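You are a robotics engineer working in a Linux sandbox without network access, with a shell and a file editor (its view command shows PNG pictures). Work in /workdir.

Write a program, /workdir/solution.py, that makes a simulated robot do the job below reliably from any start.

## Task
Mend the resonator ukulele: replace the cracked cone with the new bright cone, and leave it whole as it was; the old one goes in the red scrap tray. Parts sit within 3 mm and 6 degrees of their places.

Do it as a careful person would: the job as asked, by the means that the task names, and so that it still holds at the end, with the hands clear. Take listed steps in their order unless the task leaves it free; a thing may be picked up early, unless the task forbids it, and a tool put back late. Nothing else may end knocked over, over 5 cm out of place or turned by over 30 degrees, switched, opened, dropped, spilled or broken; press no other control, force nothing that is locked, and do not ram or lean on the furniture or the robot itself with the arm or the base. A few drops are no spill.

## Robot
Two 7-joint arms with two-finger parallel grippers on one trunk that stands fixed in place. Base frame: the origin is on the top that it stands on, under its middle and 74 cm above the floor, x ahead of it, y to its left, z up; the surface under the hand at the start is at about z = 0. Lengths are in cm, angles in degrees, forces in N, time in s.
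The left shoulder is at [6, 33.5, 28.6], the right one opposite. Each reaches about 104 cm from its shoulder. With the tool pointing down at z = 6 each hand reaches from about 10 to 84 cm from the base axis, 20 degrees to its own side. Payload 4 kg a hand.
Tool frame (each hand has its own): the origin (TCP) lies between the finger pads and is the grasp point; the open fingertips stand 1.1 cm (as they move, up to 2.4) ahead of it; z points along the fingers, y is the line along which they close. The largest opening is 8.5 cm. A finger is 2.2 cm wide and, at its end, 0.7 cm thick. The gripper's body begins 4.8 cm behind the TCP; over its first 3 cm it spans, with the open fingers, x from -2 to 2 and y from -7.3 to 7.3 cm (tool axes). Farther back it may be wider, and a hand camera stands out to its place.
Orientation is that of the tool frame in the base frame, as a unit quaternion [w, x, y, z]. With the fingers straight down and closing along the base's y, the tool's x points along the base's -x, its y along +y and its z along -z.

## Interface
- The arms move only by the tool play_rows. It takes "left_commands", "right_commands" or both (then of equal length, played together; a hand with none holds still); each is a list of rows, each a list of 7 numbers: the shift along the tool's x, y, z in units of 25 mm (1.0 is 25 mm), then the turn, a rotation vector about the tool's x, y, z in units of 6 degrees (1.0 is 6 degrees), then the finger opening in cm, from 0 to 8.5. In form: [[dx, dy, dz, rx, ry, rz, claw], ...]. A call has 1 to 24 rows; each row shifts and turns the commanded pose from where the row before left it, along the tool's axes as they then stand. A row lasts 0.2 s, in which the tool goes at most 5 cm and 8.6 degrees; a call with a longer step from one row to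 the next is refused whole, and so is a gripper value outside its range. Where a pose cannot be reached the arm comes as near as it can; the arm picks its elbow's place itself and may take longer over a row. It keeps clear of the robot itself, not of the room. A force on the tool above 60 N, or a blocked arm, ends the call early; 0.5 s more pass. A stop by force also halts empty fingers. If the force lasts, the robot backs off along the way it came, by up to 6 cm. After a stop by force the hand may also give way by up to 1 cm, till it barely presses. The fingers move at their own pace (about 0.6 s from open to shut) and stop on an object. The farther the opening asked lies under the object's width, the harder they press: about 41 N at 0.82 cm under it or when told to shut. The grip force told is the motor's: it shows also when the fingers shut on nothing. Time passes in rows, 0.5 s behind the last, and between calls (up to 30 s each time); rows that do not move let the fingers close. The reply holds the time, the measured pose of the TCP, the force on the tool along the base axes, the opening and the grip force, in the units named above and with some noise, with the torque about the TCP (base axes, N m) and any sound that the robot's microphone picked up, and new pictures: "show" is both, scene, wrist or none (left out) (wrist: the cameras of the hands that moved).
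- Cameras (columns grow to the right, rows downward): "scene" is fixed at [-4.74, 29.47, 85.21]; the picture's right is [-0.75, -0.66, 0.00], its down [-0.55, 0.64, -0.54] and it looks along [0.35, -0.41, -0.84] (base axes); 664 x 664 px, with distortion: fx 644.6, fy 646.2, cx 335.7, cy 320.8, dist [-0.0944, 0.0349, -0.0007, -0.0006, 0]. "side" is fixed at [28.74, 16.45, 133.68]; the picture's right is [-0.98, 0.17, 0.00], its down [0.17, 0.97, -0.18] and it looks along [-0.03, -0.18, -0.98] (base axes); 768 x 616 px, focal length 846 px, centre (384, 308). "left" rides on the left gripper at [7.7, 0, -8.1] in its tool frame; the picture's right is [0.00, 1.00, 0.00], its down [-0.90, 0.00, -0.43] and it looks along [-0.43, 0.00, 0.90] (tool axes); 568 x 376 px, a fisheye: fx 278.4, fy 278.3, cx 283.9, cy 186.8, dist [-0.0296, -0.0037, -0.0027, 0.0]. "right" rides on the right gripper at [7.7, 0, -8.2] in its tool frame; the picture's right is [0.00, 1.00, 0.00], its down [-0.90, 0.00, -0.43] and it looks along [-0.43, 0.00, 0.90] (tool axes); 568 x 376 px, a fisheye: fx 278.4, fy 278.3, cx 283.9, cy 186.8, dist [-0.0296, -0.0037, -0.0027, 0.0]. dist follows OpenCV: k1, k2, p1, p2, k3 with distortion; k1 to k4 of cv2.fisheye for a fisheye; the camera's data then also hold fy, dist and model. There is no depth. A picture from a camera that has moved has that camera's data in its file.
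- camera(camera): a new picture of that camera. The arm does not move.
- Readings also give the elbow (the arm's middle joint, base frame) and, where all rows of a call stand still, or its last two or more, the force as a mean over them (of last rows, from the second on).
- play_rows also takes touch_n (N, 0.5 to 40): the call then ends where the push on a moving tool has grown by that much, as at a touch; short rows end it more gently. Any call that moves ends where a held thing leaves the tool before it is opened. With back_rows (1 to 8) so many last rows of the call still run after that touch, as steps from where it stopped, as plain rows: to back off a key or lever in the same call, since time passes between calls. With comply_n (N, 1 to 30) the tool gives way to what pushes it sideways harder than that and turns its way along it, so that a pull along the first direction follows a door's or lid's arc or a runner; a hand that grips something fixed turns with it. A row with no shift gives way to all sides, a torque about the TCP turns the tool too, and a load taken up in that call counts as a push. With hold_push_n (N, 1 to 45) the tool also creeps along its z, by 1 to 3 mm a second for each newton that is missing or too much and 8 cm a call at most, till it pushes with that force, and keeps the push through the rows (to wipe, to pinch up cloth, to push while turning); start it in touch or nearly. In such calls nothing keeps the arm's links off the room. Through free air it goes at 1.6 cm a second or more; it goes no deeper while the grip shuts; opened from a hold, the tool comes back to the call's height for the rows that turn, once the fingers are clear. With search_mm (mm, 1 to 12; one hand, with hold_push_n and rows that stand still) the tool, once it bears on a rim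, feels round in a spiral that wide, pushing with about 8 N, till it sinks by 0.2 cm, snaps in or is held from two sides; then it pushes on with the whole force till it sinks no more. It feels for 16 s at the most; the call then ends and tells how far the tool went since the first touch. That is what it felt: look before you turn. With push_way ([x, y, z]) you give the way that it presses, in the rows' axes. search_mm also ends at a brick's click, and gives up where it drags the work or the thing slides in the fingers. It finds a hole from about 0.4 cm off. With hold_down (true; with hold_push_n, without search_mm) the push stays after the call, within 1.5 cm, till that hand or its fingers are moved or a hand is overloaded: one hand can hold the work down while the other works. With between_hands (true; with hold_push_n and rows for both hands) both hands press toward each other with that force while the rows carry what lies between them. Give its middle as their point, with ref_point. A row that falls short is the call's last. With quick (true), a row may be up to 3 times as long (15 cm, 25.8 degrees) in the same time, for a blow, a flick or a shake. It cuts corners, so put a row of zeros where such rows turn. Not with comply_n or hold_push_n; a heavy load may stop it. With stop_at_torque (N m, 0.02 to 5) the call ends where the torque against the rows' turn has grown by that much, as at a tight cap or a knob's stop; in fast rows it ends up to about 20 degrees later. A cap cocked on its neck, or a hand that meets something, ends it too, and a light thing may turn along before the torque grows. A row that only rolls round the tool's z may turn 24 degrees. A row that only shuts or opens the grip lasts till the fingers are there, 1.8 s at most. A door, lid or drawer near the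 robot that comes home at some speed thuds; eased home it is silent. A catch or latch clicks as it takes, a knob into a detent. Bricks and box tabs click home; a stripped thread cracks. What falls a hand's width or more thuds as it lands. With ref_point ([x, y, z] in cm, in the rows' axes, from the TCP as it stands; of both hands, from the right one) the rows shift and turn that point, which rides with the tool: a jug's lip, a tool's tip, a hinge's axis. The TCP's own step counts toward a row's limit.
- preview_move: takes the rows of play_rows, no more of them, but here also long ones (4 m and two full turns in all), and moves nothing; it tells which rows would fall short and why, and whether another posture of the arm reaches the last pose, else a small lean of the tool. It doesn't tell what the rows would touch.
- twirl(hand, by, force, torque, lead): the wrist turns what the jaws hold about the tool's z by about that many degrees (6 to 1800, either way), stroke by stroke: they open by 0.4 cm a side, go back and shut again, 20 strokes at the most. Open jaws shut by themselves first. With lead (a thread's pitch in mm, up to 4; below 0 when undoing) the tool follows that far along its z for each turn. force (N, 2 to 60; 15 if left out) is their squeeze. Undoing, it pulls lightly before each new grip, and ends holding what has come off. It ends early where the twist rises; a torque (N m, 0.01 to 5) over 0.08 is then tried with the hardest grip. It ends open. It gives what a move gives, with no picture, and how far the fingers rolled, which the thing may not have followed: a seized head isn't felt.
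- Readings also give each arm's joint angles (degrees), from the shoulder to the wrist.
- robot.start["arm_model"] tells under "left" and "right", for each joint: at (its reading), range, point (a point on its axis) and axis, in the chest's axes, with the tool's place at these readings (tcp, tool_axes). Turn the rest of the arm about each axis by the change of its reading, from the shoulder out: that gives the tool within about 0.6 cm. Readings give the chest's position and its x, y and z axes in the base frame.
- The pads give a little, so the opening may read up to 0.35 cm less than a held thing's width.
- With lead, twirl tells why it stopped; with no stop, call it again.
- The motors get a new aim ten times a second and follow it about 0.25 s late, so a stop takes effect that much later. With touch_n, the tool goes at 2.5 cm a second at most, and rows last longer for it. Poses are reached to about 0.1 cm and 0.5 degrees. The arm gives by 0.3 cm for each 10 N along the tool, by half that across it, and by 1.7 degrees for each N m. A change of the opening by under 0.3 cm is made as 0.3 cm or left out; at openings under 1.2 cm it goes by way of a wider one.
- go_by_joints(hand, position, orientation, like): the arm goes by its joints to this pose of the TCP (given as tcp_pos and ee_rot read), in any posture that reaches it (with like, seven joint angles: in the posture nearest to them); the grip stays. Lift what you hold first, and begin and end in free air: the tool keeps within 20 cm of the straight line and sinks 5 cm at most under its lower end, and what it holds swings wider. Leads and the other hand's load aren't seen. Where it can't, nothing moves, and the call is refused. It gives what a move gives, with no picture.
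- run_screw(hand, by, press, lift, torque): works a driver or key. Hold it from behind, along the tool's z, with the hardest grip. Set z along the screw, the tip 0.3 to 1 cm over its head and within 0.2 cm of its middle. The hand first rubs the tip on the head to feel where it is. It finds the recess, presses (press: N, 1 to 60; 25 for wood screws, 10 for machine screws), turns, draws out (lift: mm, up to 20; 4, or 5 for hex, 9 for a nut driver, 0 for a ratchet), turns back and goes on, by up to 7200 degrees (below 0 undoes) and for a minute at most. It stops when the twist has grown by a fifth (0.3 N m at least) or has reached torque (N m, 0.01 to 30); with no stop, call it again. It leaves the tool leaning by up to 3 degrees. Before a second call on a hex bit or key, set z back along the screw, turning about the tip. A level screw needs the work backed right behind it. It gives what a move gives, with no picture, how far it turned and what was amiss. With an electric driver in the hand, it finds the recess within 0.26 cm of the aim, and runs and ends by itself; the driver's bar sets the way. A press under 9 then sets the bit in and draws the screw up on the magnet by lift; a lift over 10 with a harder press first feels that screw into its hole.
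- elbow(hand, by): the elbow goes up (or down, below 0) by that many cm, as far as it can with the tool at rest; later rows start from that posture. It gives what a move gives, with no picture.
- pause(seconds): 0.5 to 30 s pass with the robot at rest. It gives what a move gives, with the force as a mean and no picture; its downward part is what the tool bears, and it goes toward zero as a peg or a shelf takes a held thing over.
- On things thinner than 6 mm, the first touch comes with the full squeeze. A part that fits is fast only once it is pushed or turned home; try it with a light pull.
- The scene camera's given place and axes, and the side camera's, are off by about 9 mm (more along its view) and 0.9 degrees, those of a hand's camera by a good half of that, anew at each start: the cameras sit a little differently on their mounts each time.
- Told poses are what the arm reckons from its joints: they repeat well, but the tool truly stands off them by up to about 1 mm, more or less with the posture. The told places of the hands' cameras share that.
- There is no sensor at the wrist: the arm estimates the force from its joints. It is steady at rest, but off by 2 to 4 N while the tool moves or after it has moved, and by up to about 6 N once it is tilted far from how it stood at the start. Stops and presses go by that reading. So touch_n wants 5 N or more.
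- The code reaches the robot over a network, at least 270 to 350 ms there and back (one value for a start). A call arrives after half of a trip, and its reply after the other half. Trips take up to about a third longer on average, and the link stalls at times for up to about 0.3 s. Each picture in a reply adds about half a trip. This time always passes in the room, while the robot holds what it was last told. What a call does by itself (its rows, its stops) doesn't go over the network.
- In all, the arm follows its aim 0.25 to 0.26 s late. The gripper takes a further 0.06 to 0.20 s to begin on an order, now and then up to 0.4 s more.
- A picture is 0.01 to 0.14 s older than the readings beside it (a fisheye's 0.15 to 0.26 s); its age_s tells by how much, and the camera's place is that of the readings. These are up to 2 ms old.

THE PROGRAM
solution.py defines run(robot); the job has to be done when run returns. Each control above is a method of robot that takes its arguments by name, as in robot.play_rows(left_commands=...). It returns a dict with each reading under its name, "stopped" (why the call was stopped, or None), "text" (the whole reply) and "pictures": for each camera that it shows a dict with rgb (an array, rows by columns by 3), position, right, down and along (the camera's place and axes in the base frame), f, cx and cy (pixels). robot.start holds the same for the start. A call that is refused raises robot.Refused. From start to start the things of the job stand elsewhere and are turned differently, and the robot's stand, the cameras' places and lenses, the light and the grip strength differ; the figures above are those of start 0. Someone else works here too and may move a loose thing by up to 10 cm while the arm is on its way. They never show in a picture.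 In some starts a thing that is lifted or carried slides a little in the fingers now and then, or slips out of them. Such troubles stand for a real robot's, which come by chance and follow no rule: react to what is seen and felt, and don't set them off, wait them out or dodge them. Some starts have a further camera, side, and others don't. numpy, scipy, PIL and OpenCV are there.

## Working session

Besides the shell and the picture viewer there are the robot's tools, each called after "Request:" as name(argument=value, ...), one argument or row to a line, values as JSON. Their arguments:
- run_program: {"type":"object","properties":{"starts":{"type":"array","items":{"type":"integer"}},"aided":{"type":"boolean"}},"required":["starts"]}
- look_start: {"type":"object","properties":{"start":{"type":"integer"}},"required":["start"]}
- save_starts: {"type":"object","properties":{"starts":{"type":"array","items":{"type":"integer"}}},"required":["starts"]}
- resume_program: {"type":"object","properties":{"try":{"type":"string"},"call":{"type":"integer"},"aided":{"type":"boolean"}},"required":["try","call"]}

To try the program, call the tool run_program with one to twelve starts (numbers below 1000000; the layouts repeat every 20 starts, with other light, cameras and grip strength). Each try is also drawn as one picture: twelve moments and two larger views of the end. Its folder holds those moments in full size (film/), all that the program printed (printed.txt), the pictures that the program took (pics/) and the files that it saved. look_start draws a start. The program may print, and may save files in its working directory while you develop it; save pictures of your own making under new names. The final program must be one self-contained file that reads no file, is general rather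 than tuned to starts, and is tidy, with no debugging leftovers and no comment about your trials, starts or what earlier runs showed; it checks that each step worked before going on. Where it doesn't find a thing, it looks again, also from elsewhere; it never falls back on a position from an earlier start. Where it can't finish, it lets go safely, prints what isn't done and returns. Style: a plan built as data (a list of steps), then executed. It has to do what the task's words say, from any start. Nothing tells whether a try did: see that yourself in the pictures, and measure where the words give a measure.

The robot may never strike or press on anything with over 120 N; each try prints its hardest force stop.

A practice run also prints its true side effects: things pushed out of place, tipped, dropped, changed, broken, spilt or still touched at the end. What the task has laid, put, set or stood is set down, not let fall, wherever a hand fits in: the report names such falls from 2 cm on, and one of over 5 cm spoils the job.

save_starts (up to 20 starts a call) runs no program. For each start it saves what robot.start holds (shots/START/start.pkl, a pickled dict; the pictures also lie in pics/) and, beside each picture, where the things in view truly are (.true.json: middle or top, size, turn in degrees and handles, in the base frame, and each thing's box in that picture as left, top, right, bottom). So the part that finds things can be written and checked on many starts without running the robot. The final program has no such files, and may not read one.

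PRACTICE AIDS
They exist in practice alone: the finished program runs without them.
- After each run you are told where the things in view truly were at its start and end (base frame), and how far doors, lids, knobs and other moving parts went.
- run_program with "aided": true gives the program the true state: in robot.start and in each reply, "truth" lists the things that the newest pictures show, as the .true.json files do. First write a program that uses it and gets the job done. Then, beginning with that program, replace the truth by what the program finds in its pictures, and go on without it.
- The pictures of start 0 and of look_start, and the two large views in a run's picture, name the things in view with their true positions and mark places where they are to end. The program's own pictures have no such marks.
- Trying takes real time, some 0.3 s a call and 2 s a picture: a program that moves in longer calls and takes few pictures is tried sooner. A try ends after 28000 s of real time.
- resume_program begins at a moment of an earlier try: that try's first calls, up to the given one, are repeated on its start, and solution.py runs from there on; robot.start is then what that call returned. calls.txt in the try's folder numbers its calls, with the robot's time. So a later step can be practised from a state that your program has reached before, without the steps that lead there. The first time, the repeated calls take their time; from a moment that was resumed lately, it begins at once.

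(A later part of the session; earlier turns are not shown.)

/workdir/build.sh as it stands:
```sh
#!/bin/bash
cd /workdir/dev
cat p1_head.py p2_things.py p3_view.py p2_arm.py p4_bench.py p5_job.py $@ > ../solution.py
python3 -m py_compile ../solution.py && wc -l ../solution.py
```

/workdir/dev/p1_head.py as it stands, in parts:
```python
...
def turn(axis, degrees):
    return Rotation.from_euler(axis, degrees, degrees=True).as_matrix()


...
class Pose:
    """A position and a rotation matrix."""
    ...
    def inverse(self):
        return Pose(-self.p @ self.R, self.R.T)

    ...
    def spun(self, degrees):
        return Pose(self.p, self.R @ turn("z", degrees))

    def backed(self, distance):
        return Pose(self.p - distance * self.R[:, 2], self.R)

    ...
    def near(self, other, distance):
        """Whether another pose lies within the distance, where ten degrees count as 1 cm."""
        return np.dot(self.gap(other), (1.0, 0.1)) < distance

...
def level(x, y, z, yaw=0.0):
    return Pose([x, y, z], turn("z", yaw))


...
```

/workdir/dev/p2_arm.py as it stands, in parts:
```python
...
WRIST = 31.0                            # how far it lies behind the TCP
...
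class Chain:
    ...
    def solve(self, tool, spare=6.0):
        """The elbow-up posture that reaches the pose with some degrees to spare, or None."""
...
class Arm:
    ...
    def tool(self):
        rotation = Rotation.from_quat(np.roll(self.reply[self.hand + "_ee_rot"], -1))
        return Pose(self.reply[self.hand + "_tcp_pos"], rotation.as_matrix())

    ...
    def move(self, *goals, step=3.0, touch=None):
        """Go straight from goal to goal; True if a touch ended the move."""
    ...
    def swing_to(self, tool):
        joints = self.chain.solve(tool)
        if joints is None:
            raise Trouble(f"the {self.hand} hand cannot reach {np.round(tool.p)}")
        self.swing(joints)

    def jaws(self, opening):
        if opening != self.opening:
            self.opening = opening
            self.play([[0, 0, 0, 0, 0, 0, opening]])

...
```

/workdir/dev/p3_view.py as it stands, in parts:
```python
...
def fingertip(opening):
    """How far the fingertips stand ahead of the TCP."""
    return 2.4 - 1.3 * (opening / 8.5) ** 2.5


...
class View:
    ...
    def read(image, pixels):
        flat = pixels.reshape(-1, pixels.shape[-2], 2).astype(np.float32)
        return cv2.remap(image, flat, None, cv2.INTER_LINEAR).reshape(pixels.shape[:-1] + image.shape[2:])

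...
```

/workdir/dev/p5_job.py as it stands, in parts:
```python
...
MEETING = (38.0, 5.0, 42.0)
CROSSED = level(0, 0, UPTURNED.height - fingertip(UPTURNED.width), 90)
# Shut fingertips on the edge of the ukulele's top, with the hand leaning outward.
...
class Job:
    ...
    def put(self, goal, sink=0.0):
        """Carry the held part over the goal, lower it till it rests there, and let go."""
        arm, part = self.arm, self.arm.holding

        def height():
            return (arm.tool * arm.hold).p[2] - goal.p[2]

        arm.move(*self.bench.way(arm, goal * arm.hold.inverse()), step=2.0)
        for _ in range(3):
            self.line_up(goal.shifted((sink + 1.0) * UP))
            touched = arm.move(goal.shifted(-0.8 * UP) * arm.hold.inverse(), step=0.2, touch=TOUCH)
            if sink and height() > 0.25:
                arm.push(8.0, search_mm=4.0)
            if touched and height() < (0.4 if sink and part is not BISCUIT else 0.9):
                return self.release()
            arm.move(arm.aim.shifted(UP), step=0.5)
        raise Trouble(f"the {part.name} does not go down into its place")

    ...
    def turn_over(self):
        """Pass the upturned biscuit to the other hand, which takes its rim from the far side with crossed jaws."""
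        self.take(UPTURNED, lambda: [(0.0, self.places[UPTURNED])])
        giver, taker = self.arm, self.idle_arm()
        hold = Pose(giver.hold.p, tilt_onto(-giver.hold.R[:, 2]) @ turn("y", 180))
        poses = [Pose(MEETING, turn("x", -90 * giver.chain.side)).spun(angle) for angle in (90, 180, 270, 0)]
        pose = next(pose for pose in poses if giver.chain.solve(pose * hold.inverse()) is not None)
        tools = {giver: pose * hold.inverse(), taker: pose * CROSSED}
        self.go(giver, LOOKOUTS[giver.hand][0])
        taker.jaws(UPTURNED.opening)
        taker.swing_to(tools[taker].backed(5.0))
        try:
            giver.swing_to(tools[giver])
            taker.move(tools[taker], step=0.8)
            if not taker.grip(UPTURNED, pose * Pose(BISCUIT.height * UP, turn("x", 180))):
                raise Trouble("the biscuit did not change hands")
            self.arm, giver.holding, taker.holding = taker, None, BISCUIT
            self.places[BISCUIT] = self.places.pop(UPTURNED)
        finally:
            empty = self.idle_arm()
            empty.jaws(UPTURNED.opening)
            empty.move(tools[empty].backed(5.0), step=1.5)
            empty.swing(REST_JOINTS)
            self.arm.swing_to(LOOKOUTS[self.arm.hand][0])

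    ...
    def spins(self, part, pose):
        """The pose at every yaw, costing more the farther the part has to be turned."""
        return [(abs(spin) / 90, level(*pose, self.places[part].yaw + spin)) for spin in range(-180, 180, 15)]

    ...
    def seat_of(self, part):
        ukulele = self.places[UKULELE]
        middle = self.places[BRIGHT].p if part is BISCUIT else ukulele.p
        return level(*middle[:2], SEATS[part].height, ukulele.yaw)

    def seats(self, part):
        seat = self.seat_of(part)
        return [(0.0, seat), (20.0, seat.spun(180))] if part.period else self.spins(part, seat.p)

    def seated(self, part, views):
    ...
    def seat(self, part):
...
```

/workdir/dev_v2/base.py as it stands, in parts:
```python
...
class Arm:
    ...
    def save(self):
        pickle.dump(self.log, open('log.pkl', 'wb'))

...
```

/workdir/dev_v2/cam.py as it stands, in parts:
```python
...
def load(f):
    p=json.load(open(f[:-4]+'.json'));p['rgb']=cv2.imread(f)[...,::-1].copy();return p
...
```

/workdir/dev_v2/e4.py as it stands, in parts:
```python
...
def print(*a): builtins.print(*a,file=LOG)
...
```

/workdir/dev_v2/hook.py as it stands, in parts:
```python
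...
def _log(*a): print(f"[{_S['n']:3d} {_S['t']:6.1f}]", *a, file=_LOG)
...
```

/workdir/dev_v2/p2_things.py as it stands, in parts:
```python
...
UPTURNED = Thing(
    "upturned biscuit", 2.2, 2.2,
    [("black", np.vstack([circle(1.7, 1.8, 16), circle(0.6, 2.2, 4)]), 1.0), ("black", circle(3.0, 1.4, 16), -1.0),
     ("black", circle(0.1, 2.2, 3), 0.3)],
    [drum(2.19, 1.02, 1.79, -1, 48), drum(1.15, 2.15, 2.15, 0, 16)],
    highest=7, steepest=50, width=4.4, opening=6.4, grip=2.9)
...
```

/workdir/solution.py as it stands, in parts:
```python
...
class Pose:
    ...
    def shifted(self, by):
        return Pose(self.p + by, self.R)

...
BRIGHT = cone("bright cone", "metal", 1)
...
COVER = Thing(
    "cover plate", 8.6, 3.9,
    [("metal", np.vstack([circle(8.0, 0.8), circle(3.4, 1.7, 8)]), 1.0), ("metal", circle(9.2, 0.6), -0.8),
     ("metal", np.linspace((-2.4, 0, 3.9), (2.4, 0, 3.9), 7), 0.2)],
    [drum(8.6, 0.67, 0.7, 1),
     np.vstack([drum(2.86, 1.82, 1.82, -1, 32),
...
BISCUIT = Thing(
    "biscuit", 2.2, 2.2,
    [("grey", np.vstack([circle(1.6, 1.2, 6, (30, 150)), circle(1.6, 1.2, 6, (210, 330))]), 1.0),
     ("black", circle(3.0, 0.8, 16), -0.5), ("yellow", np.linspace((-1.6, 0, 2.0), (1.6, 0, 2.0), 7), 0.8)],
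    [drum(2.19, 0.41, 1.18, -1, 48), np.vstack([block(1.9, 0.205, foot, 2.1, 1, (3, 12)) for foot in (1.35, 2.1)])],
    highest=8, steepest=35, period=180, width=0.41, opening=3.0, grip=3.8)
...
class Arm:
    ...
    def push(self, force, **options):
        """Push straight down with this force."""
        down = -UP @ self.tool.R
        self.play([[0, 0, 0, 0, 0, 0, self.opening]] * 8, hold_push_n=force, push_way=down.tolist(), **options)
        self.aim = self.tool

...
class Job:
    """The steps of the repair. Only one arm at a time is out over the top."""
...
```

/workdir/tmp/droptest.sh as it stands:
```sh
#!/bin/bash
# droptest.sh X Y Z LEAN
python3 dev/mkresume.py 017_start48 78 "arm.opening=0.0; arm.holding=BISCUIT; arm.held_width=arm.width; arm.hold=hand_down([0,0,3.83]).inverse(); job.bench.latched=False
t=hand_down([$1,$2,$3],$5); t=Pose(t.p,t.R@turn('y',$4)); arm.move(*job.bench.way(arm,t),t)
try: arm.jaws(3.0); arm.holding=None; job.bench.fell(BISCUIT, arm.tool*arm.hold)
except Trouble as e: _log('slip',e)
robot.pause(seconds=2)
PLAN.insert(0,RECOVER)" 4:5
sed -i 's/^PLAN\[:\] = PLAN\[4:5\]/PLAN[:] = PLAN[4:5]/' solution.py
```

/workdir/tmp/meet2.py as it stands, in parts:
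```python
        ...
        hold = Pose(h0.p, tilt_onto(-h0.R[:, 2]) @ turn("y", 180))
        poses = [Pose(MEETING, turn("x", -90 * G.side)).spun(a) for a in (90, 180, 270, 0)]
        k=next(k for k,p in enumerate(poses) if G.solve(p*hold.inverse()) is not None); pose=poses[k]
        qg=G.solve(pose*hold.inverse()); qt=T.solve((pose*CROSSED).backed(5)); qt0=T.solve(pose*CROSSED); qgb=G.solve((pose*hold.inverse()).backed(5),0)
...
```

```bash
cd /workdir; python3 - <<'E'
def sub(f,a,b):
    s=open(f).read(); assert s.count(a)==1,(f,a,s.count(a)); open(f,'w').write(s.replace(a,b))
J='dev/p5_job.py'
sub(J,'''        poses = [Pose(MEETING, turn("x", -90 * giver.chain.side)).spun(angle) for angle in (90, 180, 270, 0)]
        pose = next(pose for pose in poses if giver.chain.solve(pose * hold.inverse()) is not None)
''','''        poses = [Pose(MEETING, turn("x", -90 * giver.chain.side)).spun(angle) for angle in (90, -90)]
        pose = max(poses, key=lambda pose: round((pose * hold.inverse()).backed(WRIST).p[2]))
''')
sub(J,'''        taker.jaws(UPTURNED.opening)
        taker.swing_to(tools[taker].backed(5.0))
        try:
            giver.swing_to(tools[giver])
''','''        try:
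            giver.swing_to(tools[giver])
            taker.jaws(UPTURNED.opening)
            taker.swing_to(tools[taker].backed(5.0))
''')
sub(J,'''            empty.jaws(UPTURNED.opening)
            empty.move(tools[empty].backed(5.0), step=1.5)
''','''            if empty.aim.near(tools[empty], 5.0):
                empty.jaws(UPTURNED.opening)
                empty.move(tools[empty].backed(5.0), step=1.5)
''')
E
./build.sh; sed -i 's/for a in (90, 180, 270, 0)/for a in (90,-90)/; s/k=next(k for k,p in enumerate(poses) if G.solve(p\*hold.inverse()) is not None)/k=max((0,1),key=lambda k: round((poses[k]*hold.inverse()).backed(WRIST).p[2]))/; s/,.shots\/6\/start.pkl.//' tmp/meet2.py; python3 tmp/meet2.py; tmp/droptest.sh 22 -8 12 50 0
```

```text
1427 ../solution.py
left 0 0 [-12.  21.  -2. 125. -81.  95. 146.] [   3.   20.   -0.  126.  -93.   88. -124.] [4, 2, 2, 4] [-0. 39. 31. 45.] [-34.   3.  35.  40.] [ 9. 44. 42. 45.]
left 15 0 [-10.  10.  -2. 118. -73.  87. 129.] [   3.   20.   -0.  126.  -93.   88. -124.] [4, 2, 2, 4] [-1. 38. 31. 45.] [-34.   3.  35.  40.] [10. 43. 43. 45.]
left 15 1 [-10.  10.  -2. 118. -73.  87. -51.] [   5.   20.    2.  126.   87.  -89. -124.] [4, 4, 2, 4] [ 1. 38. 31. 45.] [-34.   2.  35.  49.] [ 9. 43. 36. 45.]
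left 30 0 [ -5.   4.  -1. 108. -61.  82. 111.] [   3.   20.   -0.  126.  -93.   88. -124.] [2, 2, 2, 4] [ 6. 35. 30. 45.] [-34.   3.  35.  40.] [10. 39. 45. 45.]
left 30 1 [ -5.   4.  -1. 108. -61.  82. -69.] [   5.   20.    2.  126.   87.  -89. -124.] [2, 4, 2, 4] [ 5. 35. 30. 45.] [-34.   2.  35.  49.] [10. 39. 41. 45.]
right 0 0 [  5.  20.  -2. 126. -96.  85. -34.] [ -16.   21.   -2.  124.  -78.   97. -124.] [4, 2, 2, 4] [-32.   8.  31.  45.] [ 7. 41. 35. 41.] [-34.  -0.  32.  45.]
right 15 1 [  7.  10.  -2. 118. -83.  74. 126.] [-13.  21.   2. 125. -78.  99.  56.] [4, 2, 2, 4] [-33.   4.  31.  45.] [ 7. 41. 35. 48.] [-34.  -1.  43.  45.]
right 15 0 [  7.  10.  -2. 118. -83.  74. -54.] [ -16.   21.   -2.  124.  -78.   97. -124.] [4, 2, 2, 4] [-33.  10.  30.  45.] [ 7. 41. 35. 41.] [-34.  -1.  36.  45.]
right 30 1 [ 13.   5.  -1. 107. -65.  67. 103.] [-13.  21.   2. 125. -78.  99.  56.] [2, 2, 2, 4] [-33.   5.  30.  45.] [ 7. 41. 35. 48.] [-34.  -0.  45.  45.]
right 30 0 [ 13.   5.  -1. 107. -65.  67. -77.] [ -16.   21.   -2.  124.  -78.   97. -124.] [2, 2, 2, 4] [-33.   6.  30.  45.] [ 7. 41. 35. 41.] [-34.  -0.  41.  45.]
1534 ../solution.py
```

Request:
resume_program(
  try="017_start48",
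  call=78,
  aided=true,
)

```text
start 48: the program ran to its end; ended at 331 s after 75 calls; force stops 0; side effects: none; picture: runs/020_start48/film.png
truly, at the start (base frame, cm): bright cone middle [27.3, 16.5, 1.6], turned -90.0 degrees; bridge biscuit middle [39.8, -4.5, 7.2], turned -90.0 degrees; cover plate middle [39.8, -4.5, 7.4], turned -90.0 degrees; cracked cone middle [39.8, -4.5, 5.0], turned -90.0 degrees; red scrap tray top [31.3, -28.0, 0.4], turned 90.0 degrees; red scrap tray middle [31.3, -28.0, 1.0], turned -90.0 degrees; ukulele leaflet middle [62.0, -4.0, 13.3], turned -89.0 degrees; resonator ukulele middle [39.8, 14.5, 3.5], turned -90.0 degrees
truly, at the end (base frame, cm): bright cone middle [27.3, 16.5, 1.6], turned -90.0 degrees; bridge biscuit middle [20.0, -5.8, 1.1], turned -149.0 degrees; cover plate middle [58.0, 32.0, 2.0], turned -60.0 degrees; cracked cone middle [39.8, -4.4, 5.0], turned -90.0 degrees; red scrap tray top [31.3, -28.0, 0.4], turned 90.0 degrees; resonator ukulele middle [39.8, 14.6, 3.5], turned -90.0 degrees; red scrap tray middle [31.3, -28.0, 1.0], turned -90.0 degrees; ukulele leaflet middle [62.0, -4.0, 13.3], turned -89.0 degrees
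setback (lift off the biscuit): the biscuit has turned over
```

```bash
cd /workdir; cut -c1-190 runs/020_start48/log.txt | head -50
```

```text
[  2  164.5]    text play_rows ['heard: thud'] [22.05 -7.97 11.98]
[  2  164.5] FREE_HAND
[  3  168.8] PRINT done: recover from the setback
[  3  168.8] SET_ASIDE biscuit
[  3  168.8] TAKE biscuit
[  3  168.8]   choose left cost 3.4 yaw 0 lean 0 -> [20. -8.  0.] tilt 0.0 yaw 0.3 0.2s
[  8  177.5]   find biscuit [0, 1] None   1.7s
[  8  177.5]   find upturned biscuit* [0, 1] [ 9.75 -8.03  0.1 ] tilt 5.6 yaw 0.3 [0.73 0.47 0.92 0.96 1.  ] err [-0.05  0.01  0.1 ] true tilt 180 yaw 0 0.6s
[  8  177.5]   !! take the biscuit has turned over
[  8  177.5]   !! set_aside the biscuit has turned over
[  8  177.5] PRINT setback (lift off the biscuit): the biscuit has turned over
[  8  177.5] FREE_HAND
[  9  181.7] TURN_OVER
[  9  181.7] TAKE upturned biscuit
[  9  181.7]   choose left cost 13.1 yaw -180 lean 15 -> [ 9.75 -8.03  0.1 ] tilt 5.6 yaw 0.3 0.1s
[ 16  199.1]   find upturned biscuit* [2, 3] [ 9.78 -7.93 -0.16] tilt 0.0 yaw 0.3 [0.98 0.5  0.99 1.   0.94] err [-0.12  0.07 -0.16] true tilt 180 yaw 0 0.1s
[ 18  203.0]   find upturned biscuit* [4] [ 9.77 -7.96 -0.14] tilt 0.0 yaw 0.3 [0.81 0.34 0.98 1.   1.  ] err [-0.13  0.04 -0.14] true tilt 180 yaw 0 0.1s
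[ 18  203.0]   find upturned biscuit* [2, 3, 4] [ 9.77 -7.94 -0.15] tilt 0.0 yaw 0.3 [0.94 0.5  0.99 1.   0.96] err [-0.13  0.06 -0.15] true tilt 180 yaw 0 0.1s
[ 22  210.2]   grip 4 [ 0.17 -0.03  3.19] tilt 14.9 w 4.4 err [-0.06  0.06 -0.15] true tilt 179 yaw 0
[ 43  278.2] FREE_HAND
[ 43  278.2] PUT
[ 44  283.0]   grip 4 [-0.   -0.02  2.12] tilt 0.2 w 4.4 err [-0.01 -0.02  0.21] true tilt 1 yaw -59
[ 46  285.6]   grip 4 [-0.   -0.02  2.12] tilt 0.2 w 4.4 err [ 0.02 -0.05  0.19] true tilt 1 yaw -59
[ 48  288.9]   release [20.03 -5.97  0.22] tilt 0.1 yaw -59.4 err [ 0.03 -0.06  0.22] true tilt 1 yaw -59
[ 52  295.1] PRINT done: recover from the setback
[ 52  295.1] SET_ASIDE biscuit
[ 52  295.1] TAKE biscuit
[ 52  295.1]   choose right cost 3.6 yaw -59 lean 0 -> [20. -6.  0.] tilt 0.0 yaw -59.4 0.2s
[ 58  306.8]   find biscuit [5, 6] [19.71 -6.32 -0.21] tilt 0.0 yaw -59.0 [0.9  0.86 1.   1.   1.  ] err [-0.39 -0.32 -0.21] true tilt 0 yaw -59 0.2s
[ 60  310.7]   find biscuit [7] [19.67 -6.39 -0.2 ] tilt 0.0 yaw -59.1 [0.85 0.98 0.98 0.9  0.84] err [-0.43 -0.39 -0.2 ] true tilt 0 yaw -59 0.1s
[ 60  310.7]   find biscuit [5, 6, 7] [19.71 -6.37 -0.28] tilt 0.0 yaw -58.8 [0.87 0.83 0.99 0.97 0.95] err [-0.39 -0.37 -0.28] true tilt 0 yaw -59 0.1s
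[ 64  317.8]   grip 7 [-0.06 -0.07  4.08] tilt 0.3 w 0.39 err [ 0.06 -0.2  -0.26] true tilt 0 yaw -59
[ 64  317.8] PUT
[ 65  319.5]   grip 7 [-0.06 -0.07  4.08] tilt 0.3 w 0.39 err [ 0.04 -0.16 -0.3 ] true tilt 0 yaw -59
[ 67  322.0]   grip 7 [-0.06 -0.07  4.08] tilt 0.3 w 0.39 err [ 0.05 -0.19 -0.28] true tilt 0 yaw -59
[ 69  325.8]   release [20.03 -6.01 -0.28] tilt 0.4 yaw -59.3 err [ 0.03 -0.21 -0.28] true tilt 0 yaw -59
[ 73  330.4]   find biscuit [8] [19.6  -6.13 -0.16] tilt 0.0 yaw -59.1 [0.93 0.93 1.   1.   1.  ] err [-0.4  -0.33 -0.16] true tilt 0 yaw -59 0.1s
[ 73  330.4] PRINT done: lift off the biscuit
```

View /workdir/runs/020_start48/film.png

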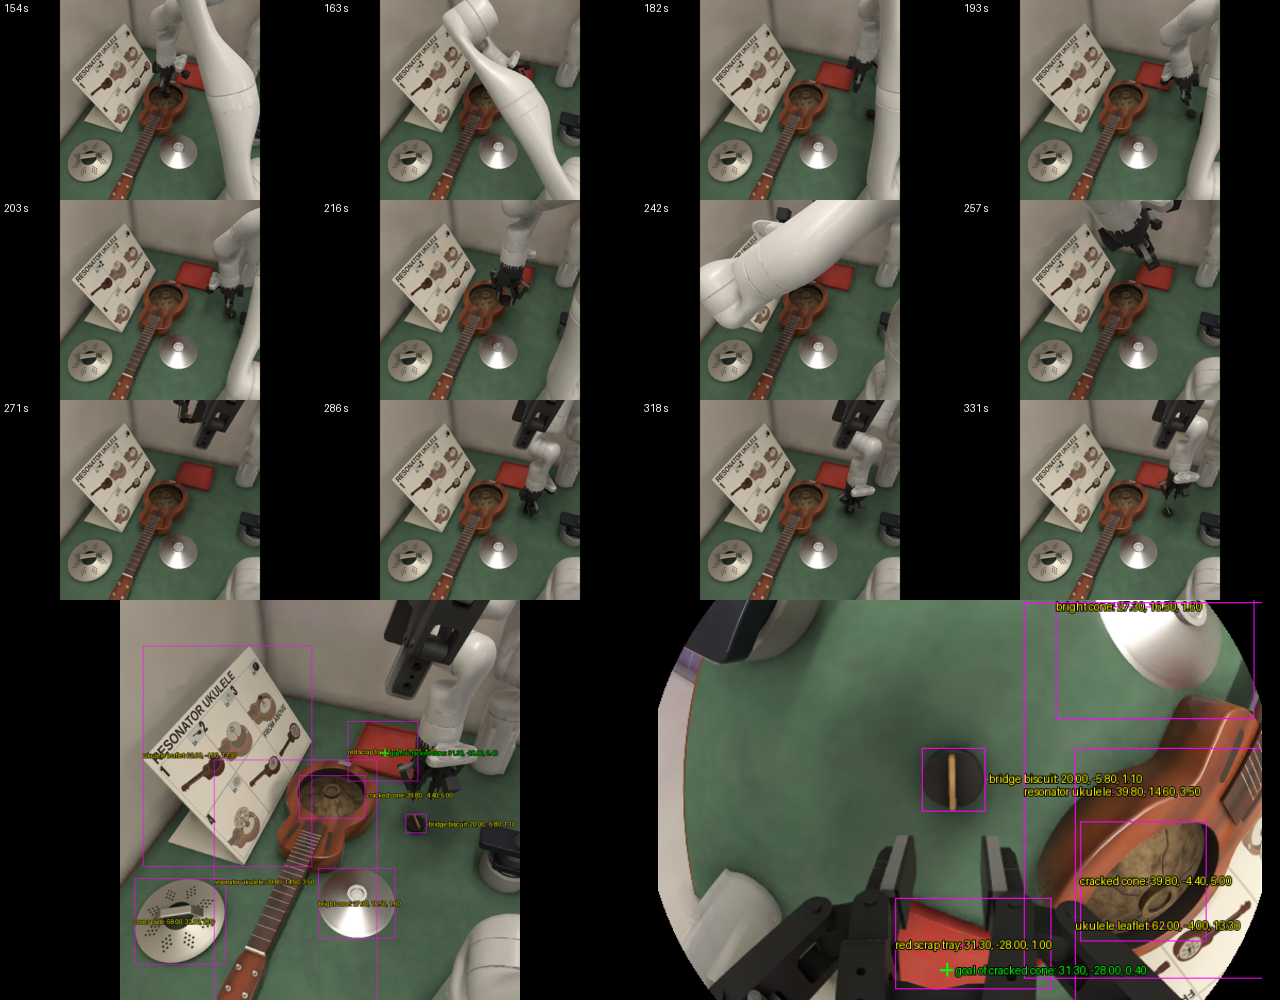

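```bash
cd /workdir; python3 - <<'E'
def sub(f,a,b):
    s=open(f).read(); assert s.count(a)==1,(f,a,s.count(a)); open(f,'w').write(s.replace(a,b))
J='dev/p5_job.py'
sub(J,'''        poses = [Pose(MEETING, turn("x", -90 * giver.chain.side)).spun(angle) for angle in (90, -90)]
        pose = max(poses, key=lambda pose: round((pose * hold.inverse()).backed(WRIST).p[2]))
        tools = {giver: pose * hold.inverse(), taker: pose * CROSSED}
''','''        pose = Pose(MEETING, turn("x", -90 * giver.chain.side))
        offers = [pose.spun(angle) * hold.inverse() for angle in (90, -90)]
        tools = {giver: max(offers, key=lambda tool: round(tool.backed(WRIST).p[2])), taker: pose * FAR_SIDE}
''')
sub(J,'CROSSED = level(0, 0, UPTURNED.height - fingertip(UPTURNED.width), 90)','FAR_SIDE = level(0, 0, UPTURNED.height - fingertip(UPTURNED.width), 180)')
E
for d in runs/011_* runs/012_*; do echo -n "$d "; grep -A12 "SEAT bright" $d/log.txt | grep "choose" | tail -1 | cut -c14-120; done; tmp/droptest.sh 36 -9 13 35 -30
```

```text
runs/011_start12   choose left cost 5.8 yaw 15 lean 15 -> [39.75 -4.47  3.4 ] tilt 0.0 yaw -0.1 0.0s
runs/011_start3   choose left cost 3.1 yaw -0 lean 0 -> [39.69 -4.47  3.4 ] tilt 0.0 yaw -0.0 0.0s
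runs/011_start35   choose left cost 2.8 yaw -0 lean 0 -> [39.85 -4.51  3.4 ] tilt 0.0 yaw -0.0 0.1s
runs/011_start6   choose right cost 9.4 yaw 30 lean 0 -> [29.79 -4.58  3.4 ] tilt 0.0 yaw -15.1 0.0s
runs/012_start40   choose left cost 2.7 yaw -0 lean 0 -> [39.73 -4.61  3.4 ] tilt 0.0 yaw -0.2 0.1s
runs/012_start41   choose left cost 0.1 yaw 0 lean 0 -> [39.76 -9.47  3.4 ] tilt 0.0 yaw 0.0 0.1s
runs/012_start42   choose left cost 3.0 yaw -0 lean 0 -> [34.66 -9.41  3.4 ] tilt 0.0 yaw -0.0 0.1s
runs/012_start43   choose left cost 2.9 yaw -0 lean 0 -> [39.78 -4.55  3.4 ] tilt 0.0 yaw -0.1 0.1s
runs/012_start44   choose left cost 2.9 yaw -0 lean 0 -> [39.7  -4.42  3.4 ] tilt 0.0 yaw -0.0 0.1s
runs/012_start45   choose left cost 3.0 yaw 0 lean 0 -> [39.73 -4.36  3.4 ] tilt 0.0 yaw 0.1 0.1s
runs/012_start47   choose left cost 3.0 yaw -0 lean 0 -> [39.84 -4.54  3.4 ] tilt 0.0 yaw -0.0 0.1s
runs/012_start48 runs/012_start49   choose right cost 9.4 yaw -135 lean 0 -> [34.76 -9.37  3.4 ] tilt 0.0 yaw 14.9 0.1s
runs/012_start50   choose left cost 5.8 yaw -15 lean 15 -> [29.73 -9.34  3.4 ] tilt 0.0 yaw 0.1 0.1s
runs/012_start51   choose right cost 0.9 yaw 45 lean 0 -> [29.78 -4.42  3.4 ] tilt 0.0 yaw -29.9 0.1s
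runs/012_start53   choose left cost 0.1 yaw 0 lean 0 -> [39.85 -9.44  3.4 ] tilt 0.0 yaw 0.0 0.1s
1534 ../solution.py
```

Request:
resume_program(
  try="017_start48",
  call=78,
  aided=true,
)

```text
start 48: the program ran to its end; ended at 224 s after 31 calls; force stops 0; side effects: none; picture: runs/021_start48/film.png
truly, at the start (base frame, cm): bright cone middle [27.3, 16.5, 1.6], turned -90.0 degrees; bridge biscuit middle [39.8, -4.5, 7.2], turned -90.0 degrees; cover plate middle [39.8, -4.5, 7.4], turned -90.0 degrees; cracked cone middle [39.8, -4.5, 5.0], turned -90.0 degrees; red scrap tray top [31.3, -28.0, 0.4], turned 90.0 degrees; red scrap tray middle [31.3, -28.0, 1.0], turned -90.0 degrees; ukulele leaflet middle [62.0, -4.0, 13.3], turned -89.0 degrees; resonator ukulele middle [39.8, 14.5, 3.5], turned -90.0 degrees
truly, at the end (base frame, cm): bright cone middle [27.3, 16.5, 1.6], turned -90.0 degrees; bridge biscuit middle [22.1, -10.0, 1.1], turned 75.0 degrees; cover plate middle [58.0, 32.0, 2.0], turned -60.0 degrees; cracked cone middle [39.9, -4.3, 5.0], turned -90.0 degrees; red scrap tray top [31.3, -28.0, 0.4], turned 90.0 degrees; red scrap tray middle [31.3, -28.0, 1.0], turned -90.0 degrees; resonator ukulele middle [39.8, 14.6, 3.5], turned -90.0 degrees; ukulele leaflet middle [62.0, -4.0, 13.3], turned -89.0 degrees
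```

```bash
cd /workdir; python3 - <<'E'
def sub(f,a,b):
    s=open(f).read(); assert s.count(a)==1,(f,a,s.count(a)); open(f,'w').write(s.replace(a,b))
J='dev/p5_job.py'
sub(J,'''        seat = self.seat_of(part)
        return [(0.0, seat), (20.0, seat.spun(180))] if part.period else self.spins(part, seat.p)
''','''        """The part's seat as it was and, at a cost, turned in the ways that look the same."""
        return [(abs(spin) / 10, self.seat_of(part).spun(spin)) for spin in range(-180, 180, part.period or 15)]
''')
E
cut -c1-190 runs/021_start48/log.txt | head -30;  tmp/droptest.sh 37 -6 14 62 20
```

```text
[  2  165.5] FREE_HAND
[  3  169.8] PRINT done: recover from the setback
[  3  169.8] SET_ASIDE biscuit
[  3  169.8] TAKE biscuit
[  3  169.8]   choose left cost 3.4 yaw -30 lean 0 -> [ 22. -10.   0.] tilt 0.0 yaw -29.6 0.2s
[  8  178.6]   find biscuit [0, 1] [33.31 -5.94  5.18] tilt 22.9 yaw -74.9 [0.76 0.99 0.67 1.   1.  ] err [-0.08  0.08  0.1 ] true tilt 23 yaw -74 0.9s
[  8  178.6]   choose left cost 8.9 yaw 105 lean 0 -> [ 22. -10.   0.] tilt 0.0 yaw 165.1 0.2s
[ 14  195.7]   find biscuit [2, 3] [33.4  -5.96  5.14] tilt 21.8 yaw -74.5 [0.72 0.87 1.   0.97 1.  ] err [-0.01  0.05  0.06] true tilt 23 yaw -74 0.2s
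[ 16  200.2]   find biscuit [4] [33.41 -5.96  5.21] tilt 21.5 yaw -73.8 [0.68 0.96 1.   0.97 1.  ] err [-0.    0.05  0.13] true tilt 23 yaw -74 0.1s
[ 16  200.2]   find biscuit [2, 3, 4] [33.44 -5.97  5.2 ] tilt 21.2 yaw -74.3 [0.69 0.9  1.   0.97 1.  ] err [0.02 0.04 0.13] true tilt 23 yaw -74 0.1s
[ 20  206.9]   grip 4 [-0.03 -0.03  3.83] tilt 0.1 w 0.39 err [0.08 0.08 0.15] true tilt 23 yaw -74
[ 20  206.9] PUT
[ 21  212.7]   grip 4 [-0.03 -0.03  3.83] tilt 0.1 w 0.39 err [-0.07 -0.01  0.15] true tilt 2 yaw 165
[ 23  215.0]   grip 4 [-0.03 -0.03  3.83] tilt 0.1 w 0.39 err [-0.06 -0.    0.18] true tilt 2 yaw 165
[ 25  218.4]   release [ 21.99 -10.01   0.18] tilt 0.3 yaw 164.6 err [-0.11 -0.01  0.18] true tilt 1 yaw 165
[ 29  223.0]   find biscuit [5] [22.03 -9.94  0.11] tilt 0.0 yaw 165.5 [0.95 0.98 1.   1.   1.  ] err [-0.07  0.06  0.11] true tilt 0 yaw 165 0.1s
[ 29  223.0] PRINT done: lift off the biscuit
1534 ../solution.py
```

Request:
resume_program(
  try="017_start48",
  call=78,
  aided=true,
)

```text
start 48: the program ran to its end; ended at 850 s after 300 calls; force stops 0; side effects: none; picture: runs/022_start48/film.png
truly, at the start (base frame, cm): bright cone middle [27.3, 16.5, 1.6], turned -90.0 degrees; bridge biscuit middle [39.8, -4.5, 7.2], turned -90.0 degrees; cover plate middle [39.8, -4.5, 7.4], turned -90.0 degrees; cracked cone middle [39.8, -4.5, 5.0], turned -90.0 degrees; red scrap tray top [31.3, -28.0, 0.4], turned 90.0 degrees; red scrap tray middle [31.3, -28.0, 1.0], turned -90.0 degrees; ukulele leaflet middle [62.0, -4.0, 13.3], turned -89.0 degrees; resonator ukulele middle [39.8, 14.5, 3.5], turned -90.0 degrees
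truly, at the end (base frame, cm): bright cone middle [27.3, 16.5, 1.6], turned -90.0 degrees; bridge biscuit middle [33.9, -7.1, 6.2], turned -68.0 degrees; cover plate middle [58.0, 32.0, 2.0], turned -60.0 degrees; cracked cone middle [39.8, -4.4, 5.0], turned -90.0 degrees; red scrap tray top [31.3, -28.0, 0.4], turned 90.0 degrees
setback (lift off the biscuit): the biscuit is nowhere to be seen
setback (lift off the biscuit): the biscuit is nowhere to be seen
setback (lift off the biscuit): the biscuit is nowhere to be seen
setback (lift off the biscuit): the biscuit is nowhere to be seen
setback (lift off the biscuit): the biscuit is nowhere to be seen
setback (lift off the biscuit): the biscuit is nowhere to be seen
```

```bash
cd /workdir; cut -c1-190 runs/022_start48/log.txt | head -14; python3 - <<'E'
import pickle,numpy as np
from PIL import Image
D=pickle.load(open('runs/022_start48/data.pkl','rb'))
print(D[1]['truth']['bridge biscuit'])
im=np.vstack([np.hstack([D[k]['pic']['rgb'] for k in (0,1)]),np.hstack([D[k]['pic']['rgb'] for k in (3,5)])])
Image.fromarray(im).save('tmp/a.png')
E
```

```text
[  2  165.9] FREE_HAND
[  3  170.0] PRINT done: recover from the setback
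[  3  170.0] SET_ASIDE biscuit
[  3  170.0] TAKE biscuit
[  3  170.0]   choose left cost 3.8 yaw 20 lean 0 -> [ 22. -10.   0.] tilt 0.0 yaw -9.7 0.2s
[  8  178.7]   find biscuit [0, 1] None   1.8s
[  8  178.7]   find upturned biscuit* [0, 1] None   1.0s
[  8  178.7] SEARCH biscuit
[ 14  191.5]   find biscuit [2, 3] None   1.8s
[ 14  191.5]   find upturned biscuit* [2, 3] None   1.0s
[ 19  203.9]   find biscuit [4, 5] None   1.1s
[ 19  203.9]   find upturned biscuit* [4, 5] None   1.0s
[ 24  215.9]   find biscuit [6, 7] None   0.6s
[ 24  215.9]   find upturned biscuit* [6, 7] None   0.9s
{'name': 'bridge biscuit', 'centre': [33.9, -7.1, 6.2], 'size': [4.4, 4.4, 2.2], 'yaw': -68.0, 'tilt': 70, 'foot_top_z': [3.3, 9.2]}
```

View /workdir/tmp/a.png

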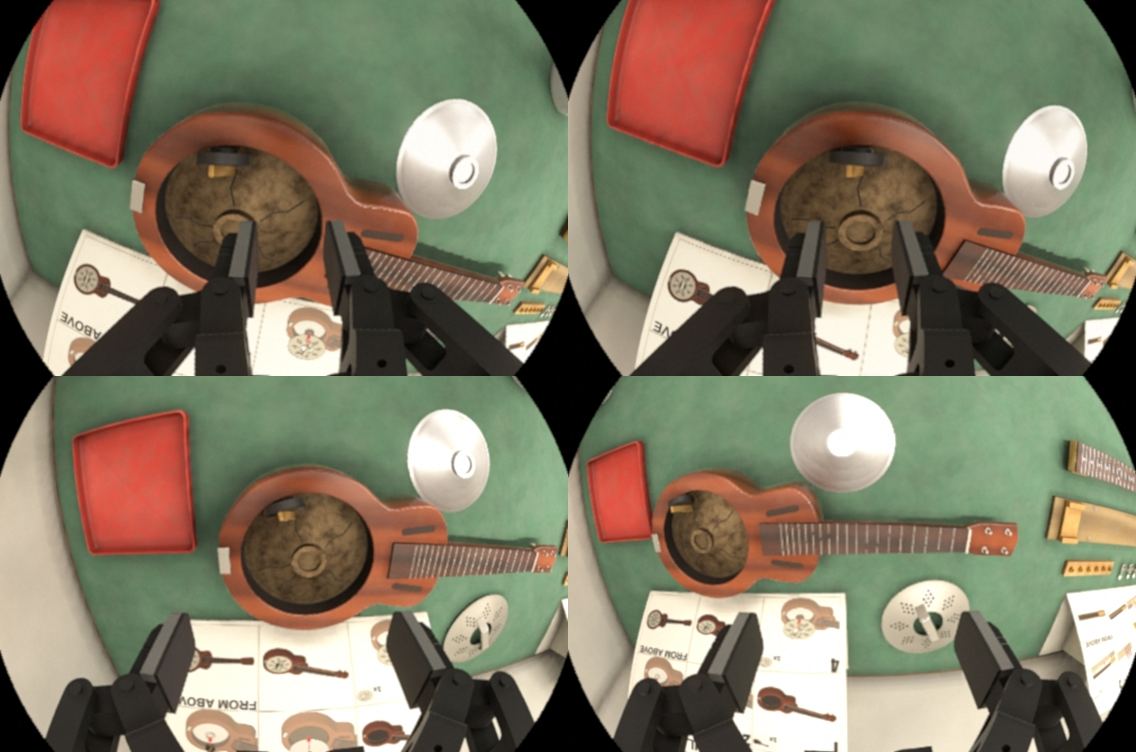

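```bash
cd /workdir; sed -n '/SEAT bright/,$p' runs/017_start48/log.txt | grep -E "SEAT|PUT|grip|release" | cut -c1-150
```

```text
[117  220.9] SEAT bright cone
[133  249.0]   grip 39 [-0.01  0.06  4.5 ] tilt 0.1 w 3.81 err [-0.03  0.04  0.04] true tilt 0 yaw 0
[133  249.0] PUT
[136  256.9]   grip 40 [0.   0.1  4.45] tilt 0.1 w 3.81 err [-0.    0.1   0.04] true tilt 1 yaw 0
[139  260.2]   grip 41 [-0.02  0.06  4.46] tilt 0.2 w 3.81 err [0.01 0.11 0.01] true tilt 0 yaw 0
[141  266.9]   release [39.81 -4.41  3.43] tilt 0.2 yaw 0.0 err [ 0.    0.09 -0.02] true tilt 0 yaw 0
[148  276.4] SEAT biscuit
[164  303.4]   grip 48 [0.07 0.04 3.8 ] tilt 0.2 w 0.39 err [-0.08  0.12  0.05] true tilt 0 yaw 0
[164  303.4] PUT
[165  308.0]   grip 48 [0.07 0.04 3.8 ] tilt 0.2 w 0.39 err [-0.12  0.05  0.14] true tilt 0 yaw 0
[167  310.7]   grip 48 [0.07 0.04 3.8 ] tilt 0.2 w 0.39 err [-0.15  0.1   0.13] true tilt 0 yaw 0
[169  314.6]   release [39.67 -4.4   6.14] tilt 0.3 yaw -0.1 err [-0.12  0.1   0.04] true tilt 0 yaw 0
[176  324.2] SEAT cover plate
[193  353.7]   grip 56 [0.1  0.01 4.51] tilt 0.5 w 1.79 err [-0.11 -0.   -0.  ] true tilt 0 yaw 30
[193  353.7] PUT
[196  363.4]   grip 57 [0.05 0.05 4.46] tilt 0.4 w 1.76 err [-0.05  0.11 -0.02] true tilt 1 yaw 0
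[199  367.3]   grip 58 [0.09 0.05 4.51] tilt 0.5 w 1.76 err [-0.05  0.09 -0.03] true tilt 0 yaw 0
[201  372.1]   release [39.71 -4.41  5.5 ] tilt 0.1 yaw 0.0 err [-0.09  0.1  -0.05] true tilt 0 yaw 0
```

```bash
cd /workdir; cat > dev/offset.py <<'E'
_put0 = Job.put
def _put_off(self, goal, sink=0.0):
    if sink:
        off = {BRIGHT: (0.3, -0.25, 0), BISCUIT: (-0.25, 0.25, 0), COVER: (0.1, 0.35, 0)}[self.arm.holding]
        if _S.setdefault(self.arm.holding.name, 0) == 0: goal = goal.shifted(np.array(off)); _log('OFFSET', off)
        _S[self.arm.holding.name] += 1
    return _put0(self, goal, sink)
Job.put = _put_off
E
python3 dev/mkresume.py 017_start48 117 'job.bench.latched=False' 6:; cat dev/offset.py >> solution.py
```

```text
1529 ../solution.py
```

Request:
resume_program(
  try="017_start48",
  call=117,
  aided=true,
)

```text
start 48: the program ran to its end; ended at 734 s after 278 calls; force stops 0; side effects: none; picture: runs/023_start48/film.png
truly, at the start (base frame, cm): bright cone middle [27.3, 16.5, 1.6], turned -90.0 degrees; bridge biscuit middle [39.8, -4.5, 7.2], turned -90.0 degrees; cover plate middle [39.8, -4.5, 7.4], turned -90.0 degrees; cracked cone middle [39.8, -4.5, 5.0], turned -90.0 degrees; red scrap tray top [31.3, -28.0, 0.4], turned 90.0 degrees; red scrap tray middle [31.3, -28.0, 1.0], turned -90.0 degrees; ukulele leaflet middle [62.0, -4.0, 13.3], turned -89.0 degrees; resonator ukulele middle [39.8, 14.5, 3.5], turned -90.0 degrees
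truly, at the end (base frame, cm): bright cone middle [40.0, -3.7, 5.0], turned -84.0 degrees; bridge biscuit middle [40.1, -3.7, 7.2], turned -91.0 degrees; cover plate middle [39.9, -3.8, 7.4], turned -92.0 degrees; cracked cone middle [31.3, -28.3, 2.0], turned -90.0 degrees; red scrap tray top [31.3, -28.0, 0.4], turned 90.0 degrees
setback (set the bright cone in the well): the bright cone does not sit in its place
setback (set the biscuit on the cone): the biscuit does not sit in its place
setback (put the cover plate back): the cover plate does not sit in its place
```

```bash
cd /workdir; grep -vE " grip |choose" runs/023_start48/log.txt | cut -c1-230 | grep -E "OFFSET|feel|text|release|seated|!!|find ukulele|SEAT|push"
```

```text
[  0    0.0] SEAT bright cone
[  4  229.4]   find ukulele [0, 1] [39.69 -4.35 -0.  ] tilt 0.0 yaw -0.2 [0.99 0.99 0.52 0.99 0.97] err [-0.04  0.05 -0.  ] true tilt 0 yaw 0 0.2s
[ 16  250.0] OFFSET (0.3, -0.25, 0)
[ 25  271.2]    text play_rows ['the left tool went since the first touch: [-0.15, -0.05, -0.71]', 'stopped in row 8 (left hand): it sank and bears again, or is held from two sides; the commanded pose is now th'] [39.9  -4.69  9.5
[ 25  271.2]   feel 8.0 [-0.17 -0.05 -0.77] [0.6, 3.9, 2.4]
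[ 32  282.2]   release [39.98 -4.59  3.43] tilt 0.0 yaw -0.2 err [-0.02  0.11 -0.02] true tilt 0 yaw -1
[ 39  291.4]   seated bright cone False [ 0.27 -0.23  0.01] tilt 0.0 yaw 0.0
[ 39  291.4]   !! seat the bright cone does not sit in its place
[ 40  293.1] SEAT bright cone
[ 59  324.1]   release [20.06  6.01  0.04] tilt 0.1 yaw -0.2 err [-0.04  0.11 -0.01] true tilt 0 yaw 0
[ 67  336.0]   find ukulele [19, 20] [39.96 -4.63 -0.  ] tilt 0.0 yaw 0.1 [0.99 0.97 0.56 0.99 0.98] err [-0.06  0.07 -0.  ] true tilt 0 yaw 0 0.2s
[ 86  372.2]   release [40.05 -4.61  3.47] tilt 0.2 yaw 0.0 err [0.05 0.1  0.02] true tilt 0 yaw 0
[ 93  381.9]   seated bright cone True [-0.06 -0.05 -0.01] tilt 0.0 yaw -0.0
[ 93  381.9] SEAT biscuit
[ 97  387.7]   find ukulele [29, 30] [39.96 -4.62 -0.  ] tilt 0.0 yaw 0.0 [0.93 0.98 0.55 0.99 0.97] err [-0.05  0.08 -0.  ] true tilt 0 yaw 0 0.2s
[ 97  387.7]   seated bright cone True [-0.05 -0.04 -0.02] tilt 0.0 yaw 0.0
[109  408.9] OFFSET (-0.25, 0.25, 0)
[115  437.2]    text play_rows ['the left tool went since the first touch: [0.59, 0.43, -0.48]'] [40.28 -3.93  9.79]
[115  437.2]   feel 8.0 [ 0.61  0.39 -0.48] [-0.9, 0.8, 6.0]
[115  437.2]   release [40.21 -3.95  5.98] tilt 0.3 yaw 1.3 err [ 0.01 -0.06 -0.12] true tilt 0 yaw 2
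[122  447.3]   seated biscuit False [ 0.24  0.82 -0.08] tilt 0.0 yaw 1.7
[122  447.3]   !! seat the biscuit does not sit in its place
[122  447.3] SEAT biscuit
[138  475.9]   release [22.05  0.05 -0.05] tilt 0.3 yaw 2.0 err [-0.06  0.05 -0.05] true tilt 0 yaw 2
[146  487.3]   find ukulele [40, 41] [39.94 -4.   -0.  ] tilt 0.0 yaw -0.6 [0.98 0.99 0.55 0.98 0.99] err [-0.05  0.1  -0.  ] true tilt 0 yaw -1 0.2s
[146  487.3]   seated bright cone True [ 0.13  0.17 -0.06] tilt 0.0 yaw 0.7
[170  533.2]   release [40.05 -3.83  6.17] tilt 0.2 yaw -0.6 err [-0.05 -0.03  0.07] true tilt 0 yaw 0
[177  542.4]   seated biscuit True [-0.01  0.02  0.01] tilt 0.0 yaw 0.9
[177  542.4] SEAT cover plate
[181  548.4]   find ukulele [50, 51] [39.96 -3.99 -0.  ] tilt 0.0 yaw -0.6 [0.99 0.97 0.53 0.98 0.98] err [-0.02  0.11 -0.  ] true tilt 0 yaw -1 0.2s
[181  548.4]   seated biscuit True [ 0.05  0.06 -0.1 ] tilt 0.0 yaw 0.5
[194  572.5] OFFSET (0.1, 0.35, 0)
[203  607.8]    text play_rows ['the left tool went since the first touch: [-0.23, -0.17, -0.39]'] [39.9  -3.93  9.9 ]
[203  607.8]   feel 8.0 [-0.25 -0.23 -0.46] [-2.0, -7.6, 8.8]
[203  607.8]   release [39.75 -3.97  5.42] tilt 1.4 yaw -0.3 err [-0.02  0.07 -0.13] true tilt 1 yaw 0
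[210  617.9]   seated cover plate False [-0.16  0.26  0.13] tilt 0.0 yaw 0.1
[210  617.9]   !! seat the cover plate does not sit in its place
[210  617.9] SEAT cover plate
[229  649.7]   release [22.02  7.96  0.03] tilt 0.1 yaw -0.4 err [-0.07  0.16 -0.02] true tilt 0 yaw 0
[237  661.7]   find ukulele [67, 68] [39.79 -3.71 -0.  ] tilt 0.0 yaw -2.1 [0.98 0.97 0.54 0.99 0.99] err [-0.02  0.08 -0.  ] true tilt 0 yaw -2 0.3s
[237  661.7]   seated biscuit True [-0.13  0.22  0.  ] tilt 0.0 yaw 1.0
[256  696.0]   release [39.84 -3.73  5.55] tilt 0.1 yaw -2.0 err [ 0.04  0.07 -0.  ] true tilt 0 yaw -2
[263  705.4]   seated cover plate True [ 0.01 -0.04  0.12] tilt 0.0 yaw 0.2
[268  716.1]    text play_rows ['heard: snap'] [39.87 -3.76 11.64]
[268  716.1]   push 22.0 [ 0.03 -0.02 -0.13] [-2.0, 6.3, 23.3]
[275  726.2]   seated cover plate True [ 0.03 -0.03  0.01] tilt 0.0 yaw 0.2
```

```bash
cd /workdir; python3 - <<'E'
def sub(f,a,b):
    s=open(f).read(); assert s.count(a)==1,(f,a,s.count(a)); open(f,'w').write(s.replace(a,b))
J='dev/p5_job.py'
sub(J,'''            if sink and height() > 0.25:
                arm.push(8.0, search_mm=4.0)
''','')
E
sed -i 's/off = {.*}\[/off = {BRIGHT: (0.2, -0.17, 0), BISCUIT: (-0.17, 0.17, 0), COVER: (0.05, 0.25, 0)}[/' dev/offset.py
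python3 dev/mkresume.py 017_start48 117 'job.bench.latched=False' 6:; cat dev/offset.py >> solution.py
```

```text
1527 ../solution.py
```

Request:
resume_program(
  try="017_start48",
  call=117,
  aided=true,
)

```text
start 48: the program ran to its end; ended at 567 s after 199 calls; force stops 0; side effects: none; picture: runs/024_start48/film.png
truly, at the start (base frame, cm): bright cone middle [27.3, 16.5, 1.6], turned -90.0 degrees; bridge biscuit middle [39.8, -4.5, 7.2], turned -90.0 degrees; cover plate middle [39.8, -4.5, 7.4], turned -90.0 degrees; cracked cone middle [39.8, -4.5, 5.0], turned -90.0 degrees; red scrap tray top [31.3, -28.0, 0.4], turned 90.0 degrees; red scrap tray middle [31.3, -28.0, 1.0], turned -90.0 degrees; ukulele leaflet middle [62.0, -4.0, 13.3], turned -89.0 degrees; resonator ukulele middle [39.8, 14.5, 3.5], turned -90.0 degrees
truly, at the end (base frame, cm): bright cone middle [39.8, -4.4, 5.0], turned -90.0 degrees; bridge biscuit middle [39.8, -4.4, 7.2], turned -90.0 degrees; cover plate middle [39.8, -4.4, 7.4], turned -90.0 degrees; cracked cone middle [31.3, -28.3, 2.0], turned -90.0 degrees; red scrap tray top [31.3, -28.0, 0.4], turned 90.0 degrees
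setback (set the bright cone in the well): the bright cone does not go down into its place
setback (set the biscuit on the cone): the biscuit does not sit in its place
```

```bash
cd /workdir; grep -vE " grip |choose" runs/024_start48/log.txt | cut -c1-230 | grep -E "OFFSET|feel|text|release|seated|!!|find ukulele|SEAT|push"
```

```text
[  0    0.0] SEAT bright cone
[  4  229.4]   find ukulele [0, 1] [39.69 -4.37 -0.  ] tilt 0.0 yaw -0.2 [0.99 0.98 0.52 0.99 0.97] err [-0.05  0.03 -0.  ] true tilt 0 yaw 0 0.2s
[ 16  250.3] OFFSET (0.2, -0.17, 0)
[ 36  280.8]   !! put the bright cone does not go down into its place
[ 36  280.8]   !! seat the bright cone does not go down into its place
[ 43  293.4]   release [20.02  7.99  0.02] tilt 0.2 yaw 0.1 err [ 0.12  0.09 -0.03] true tilt 0 yaw 0
[ 47  299.5] SEAT bright cone
[ 51  306.3]   find ukulele [13, 14] [39.68 -4.39 -0.  ] tilt 0.0 yaw -0.2 [0.99 0.98 0.54 0.99 0.98] err [-0.06  0.11 -0.  ] true tilt 0 yaw 0 0.2s
[ 70  342.5]   release [39.71 -4.44  3.43] tilt 0.2 yaw 0.0 err [-0.08  0.06 -0.02] true tilt 0 yaw 0
[ 77  352.3]   seated bright cone True [ 0.03 -0.09 -0.  ] tilt 0.0 yaw 0.2
[ 77  352.3] SEAT biscuit
[ 81  358.1]   find ukulele [23, 24] [39.68 -4.39 -0.  ] tilt 0.0 yaw -0.2 [0.95 0.99 0.55 1.   0.97] err [-0.04  0.11 -0.  ] true tilt 0 yaw 0 0.2s
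[ 81  358.1]   seated bright cone True [ 0.04 -0.11 -0.03] tilt 0.0 yaw 0.2
[ 93  379.5] OFFSET (-0.17, 0.17, 0)
[ 98  389.7]   release [39.55 -4.32  6.51] tilt 0.4 yaw 0.1 err [-0.04 -0.01  0.01] true tilt 0 yaw 0
[105  399.4]   seated biscuit False [-0.24  0.14  0.21] tilt 7.8 yaw 0.2
[105  399.4]   !! seat the biscuit does not sit in its place
[105  399.4] SEAT biscuit
[121  428.9]   release [24.    6.06  0.01] tilt 0.1 yaw -0.3 err [-0.    0.06  0.01] true tilt 1 yaw 0
[129  440.4]   find ukulele [34, 35] [39.69 -4.39 -0.  ] tilt 0.0 yaw -0.2 [0.94 0.99 0.52 0.98 0.97] err [-0.05  0.11 -0.  ] true tilt 0 yaw 0 0.2s
[129  440.4]   seated bright cone True [ 0.03 -0.09  0.01] tilt 0.0 yaw 0.2
[145  471.0]   release [39.68 -4.47  6.1 ] tilt 0.3 yaw -0.0 err [-0.12 -0.07  0.  ] true tilt 0 yaw 0
[152  480.2]   seated biscuit True [ 0.04  0.08 -0.08] tilt 0.0 yaw 0.9
[152  480.2] SEAT cover plate
[156  486.2]   find ukulele [41, 42] [39.7  -4.38 -0.  ] tilt 0.0 yaw -0.2 [0.93 0.98 0.52 0.98 0.97] err [-0.04  0.12 -0.  ] true tilt 0 yaw 0 0.2s
[156  486.2]   seated biscuit True [0.01 0.07 0.02] tilt 0.0 yaw 0.7
[169  510.2] OFFSET (0.05, 0.25, 0)
[177  528.8]   release [39.71 -4.25  5.55] tilt 0.2 yaw -0.2 err [-0.09  0.04  0.  ] true tilt 0 yaw 0
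[184  538.2]   seated cover plate True [0.05 0.1  0.1 ] tilt 0.0 yaw 0.1
[189  549.0]    text play_rows ['heard: snap'] [39.77 -4.32 11.63]
[189  549.0]   push 22.0 [ 0.01 -0.05 -0.15] [-1.8, 6.1, 21.9]
[196  558.9]   seated cover plate True [ 0.02  0.05 -0.  ] tilt 0.0 yaw 0.1
```

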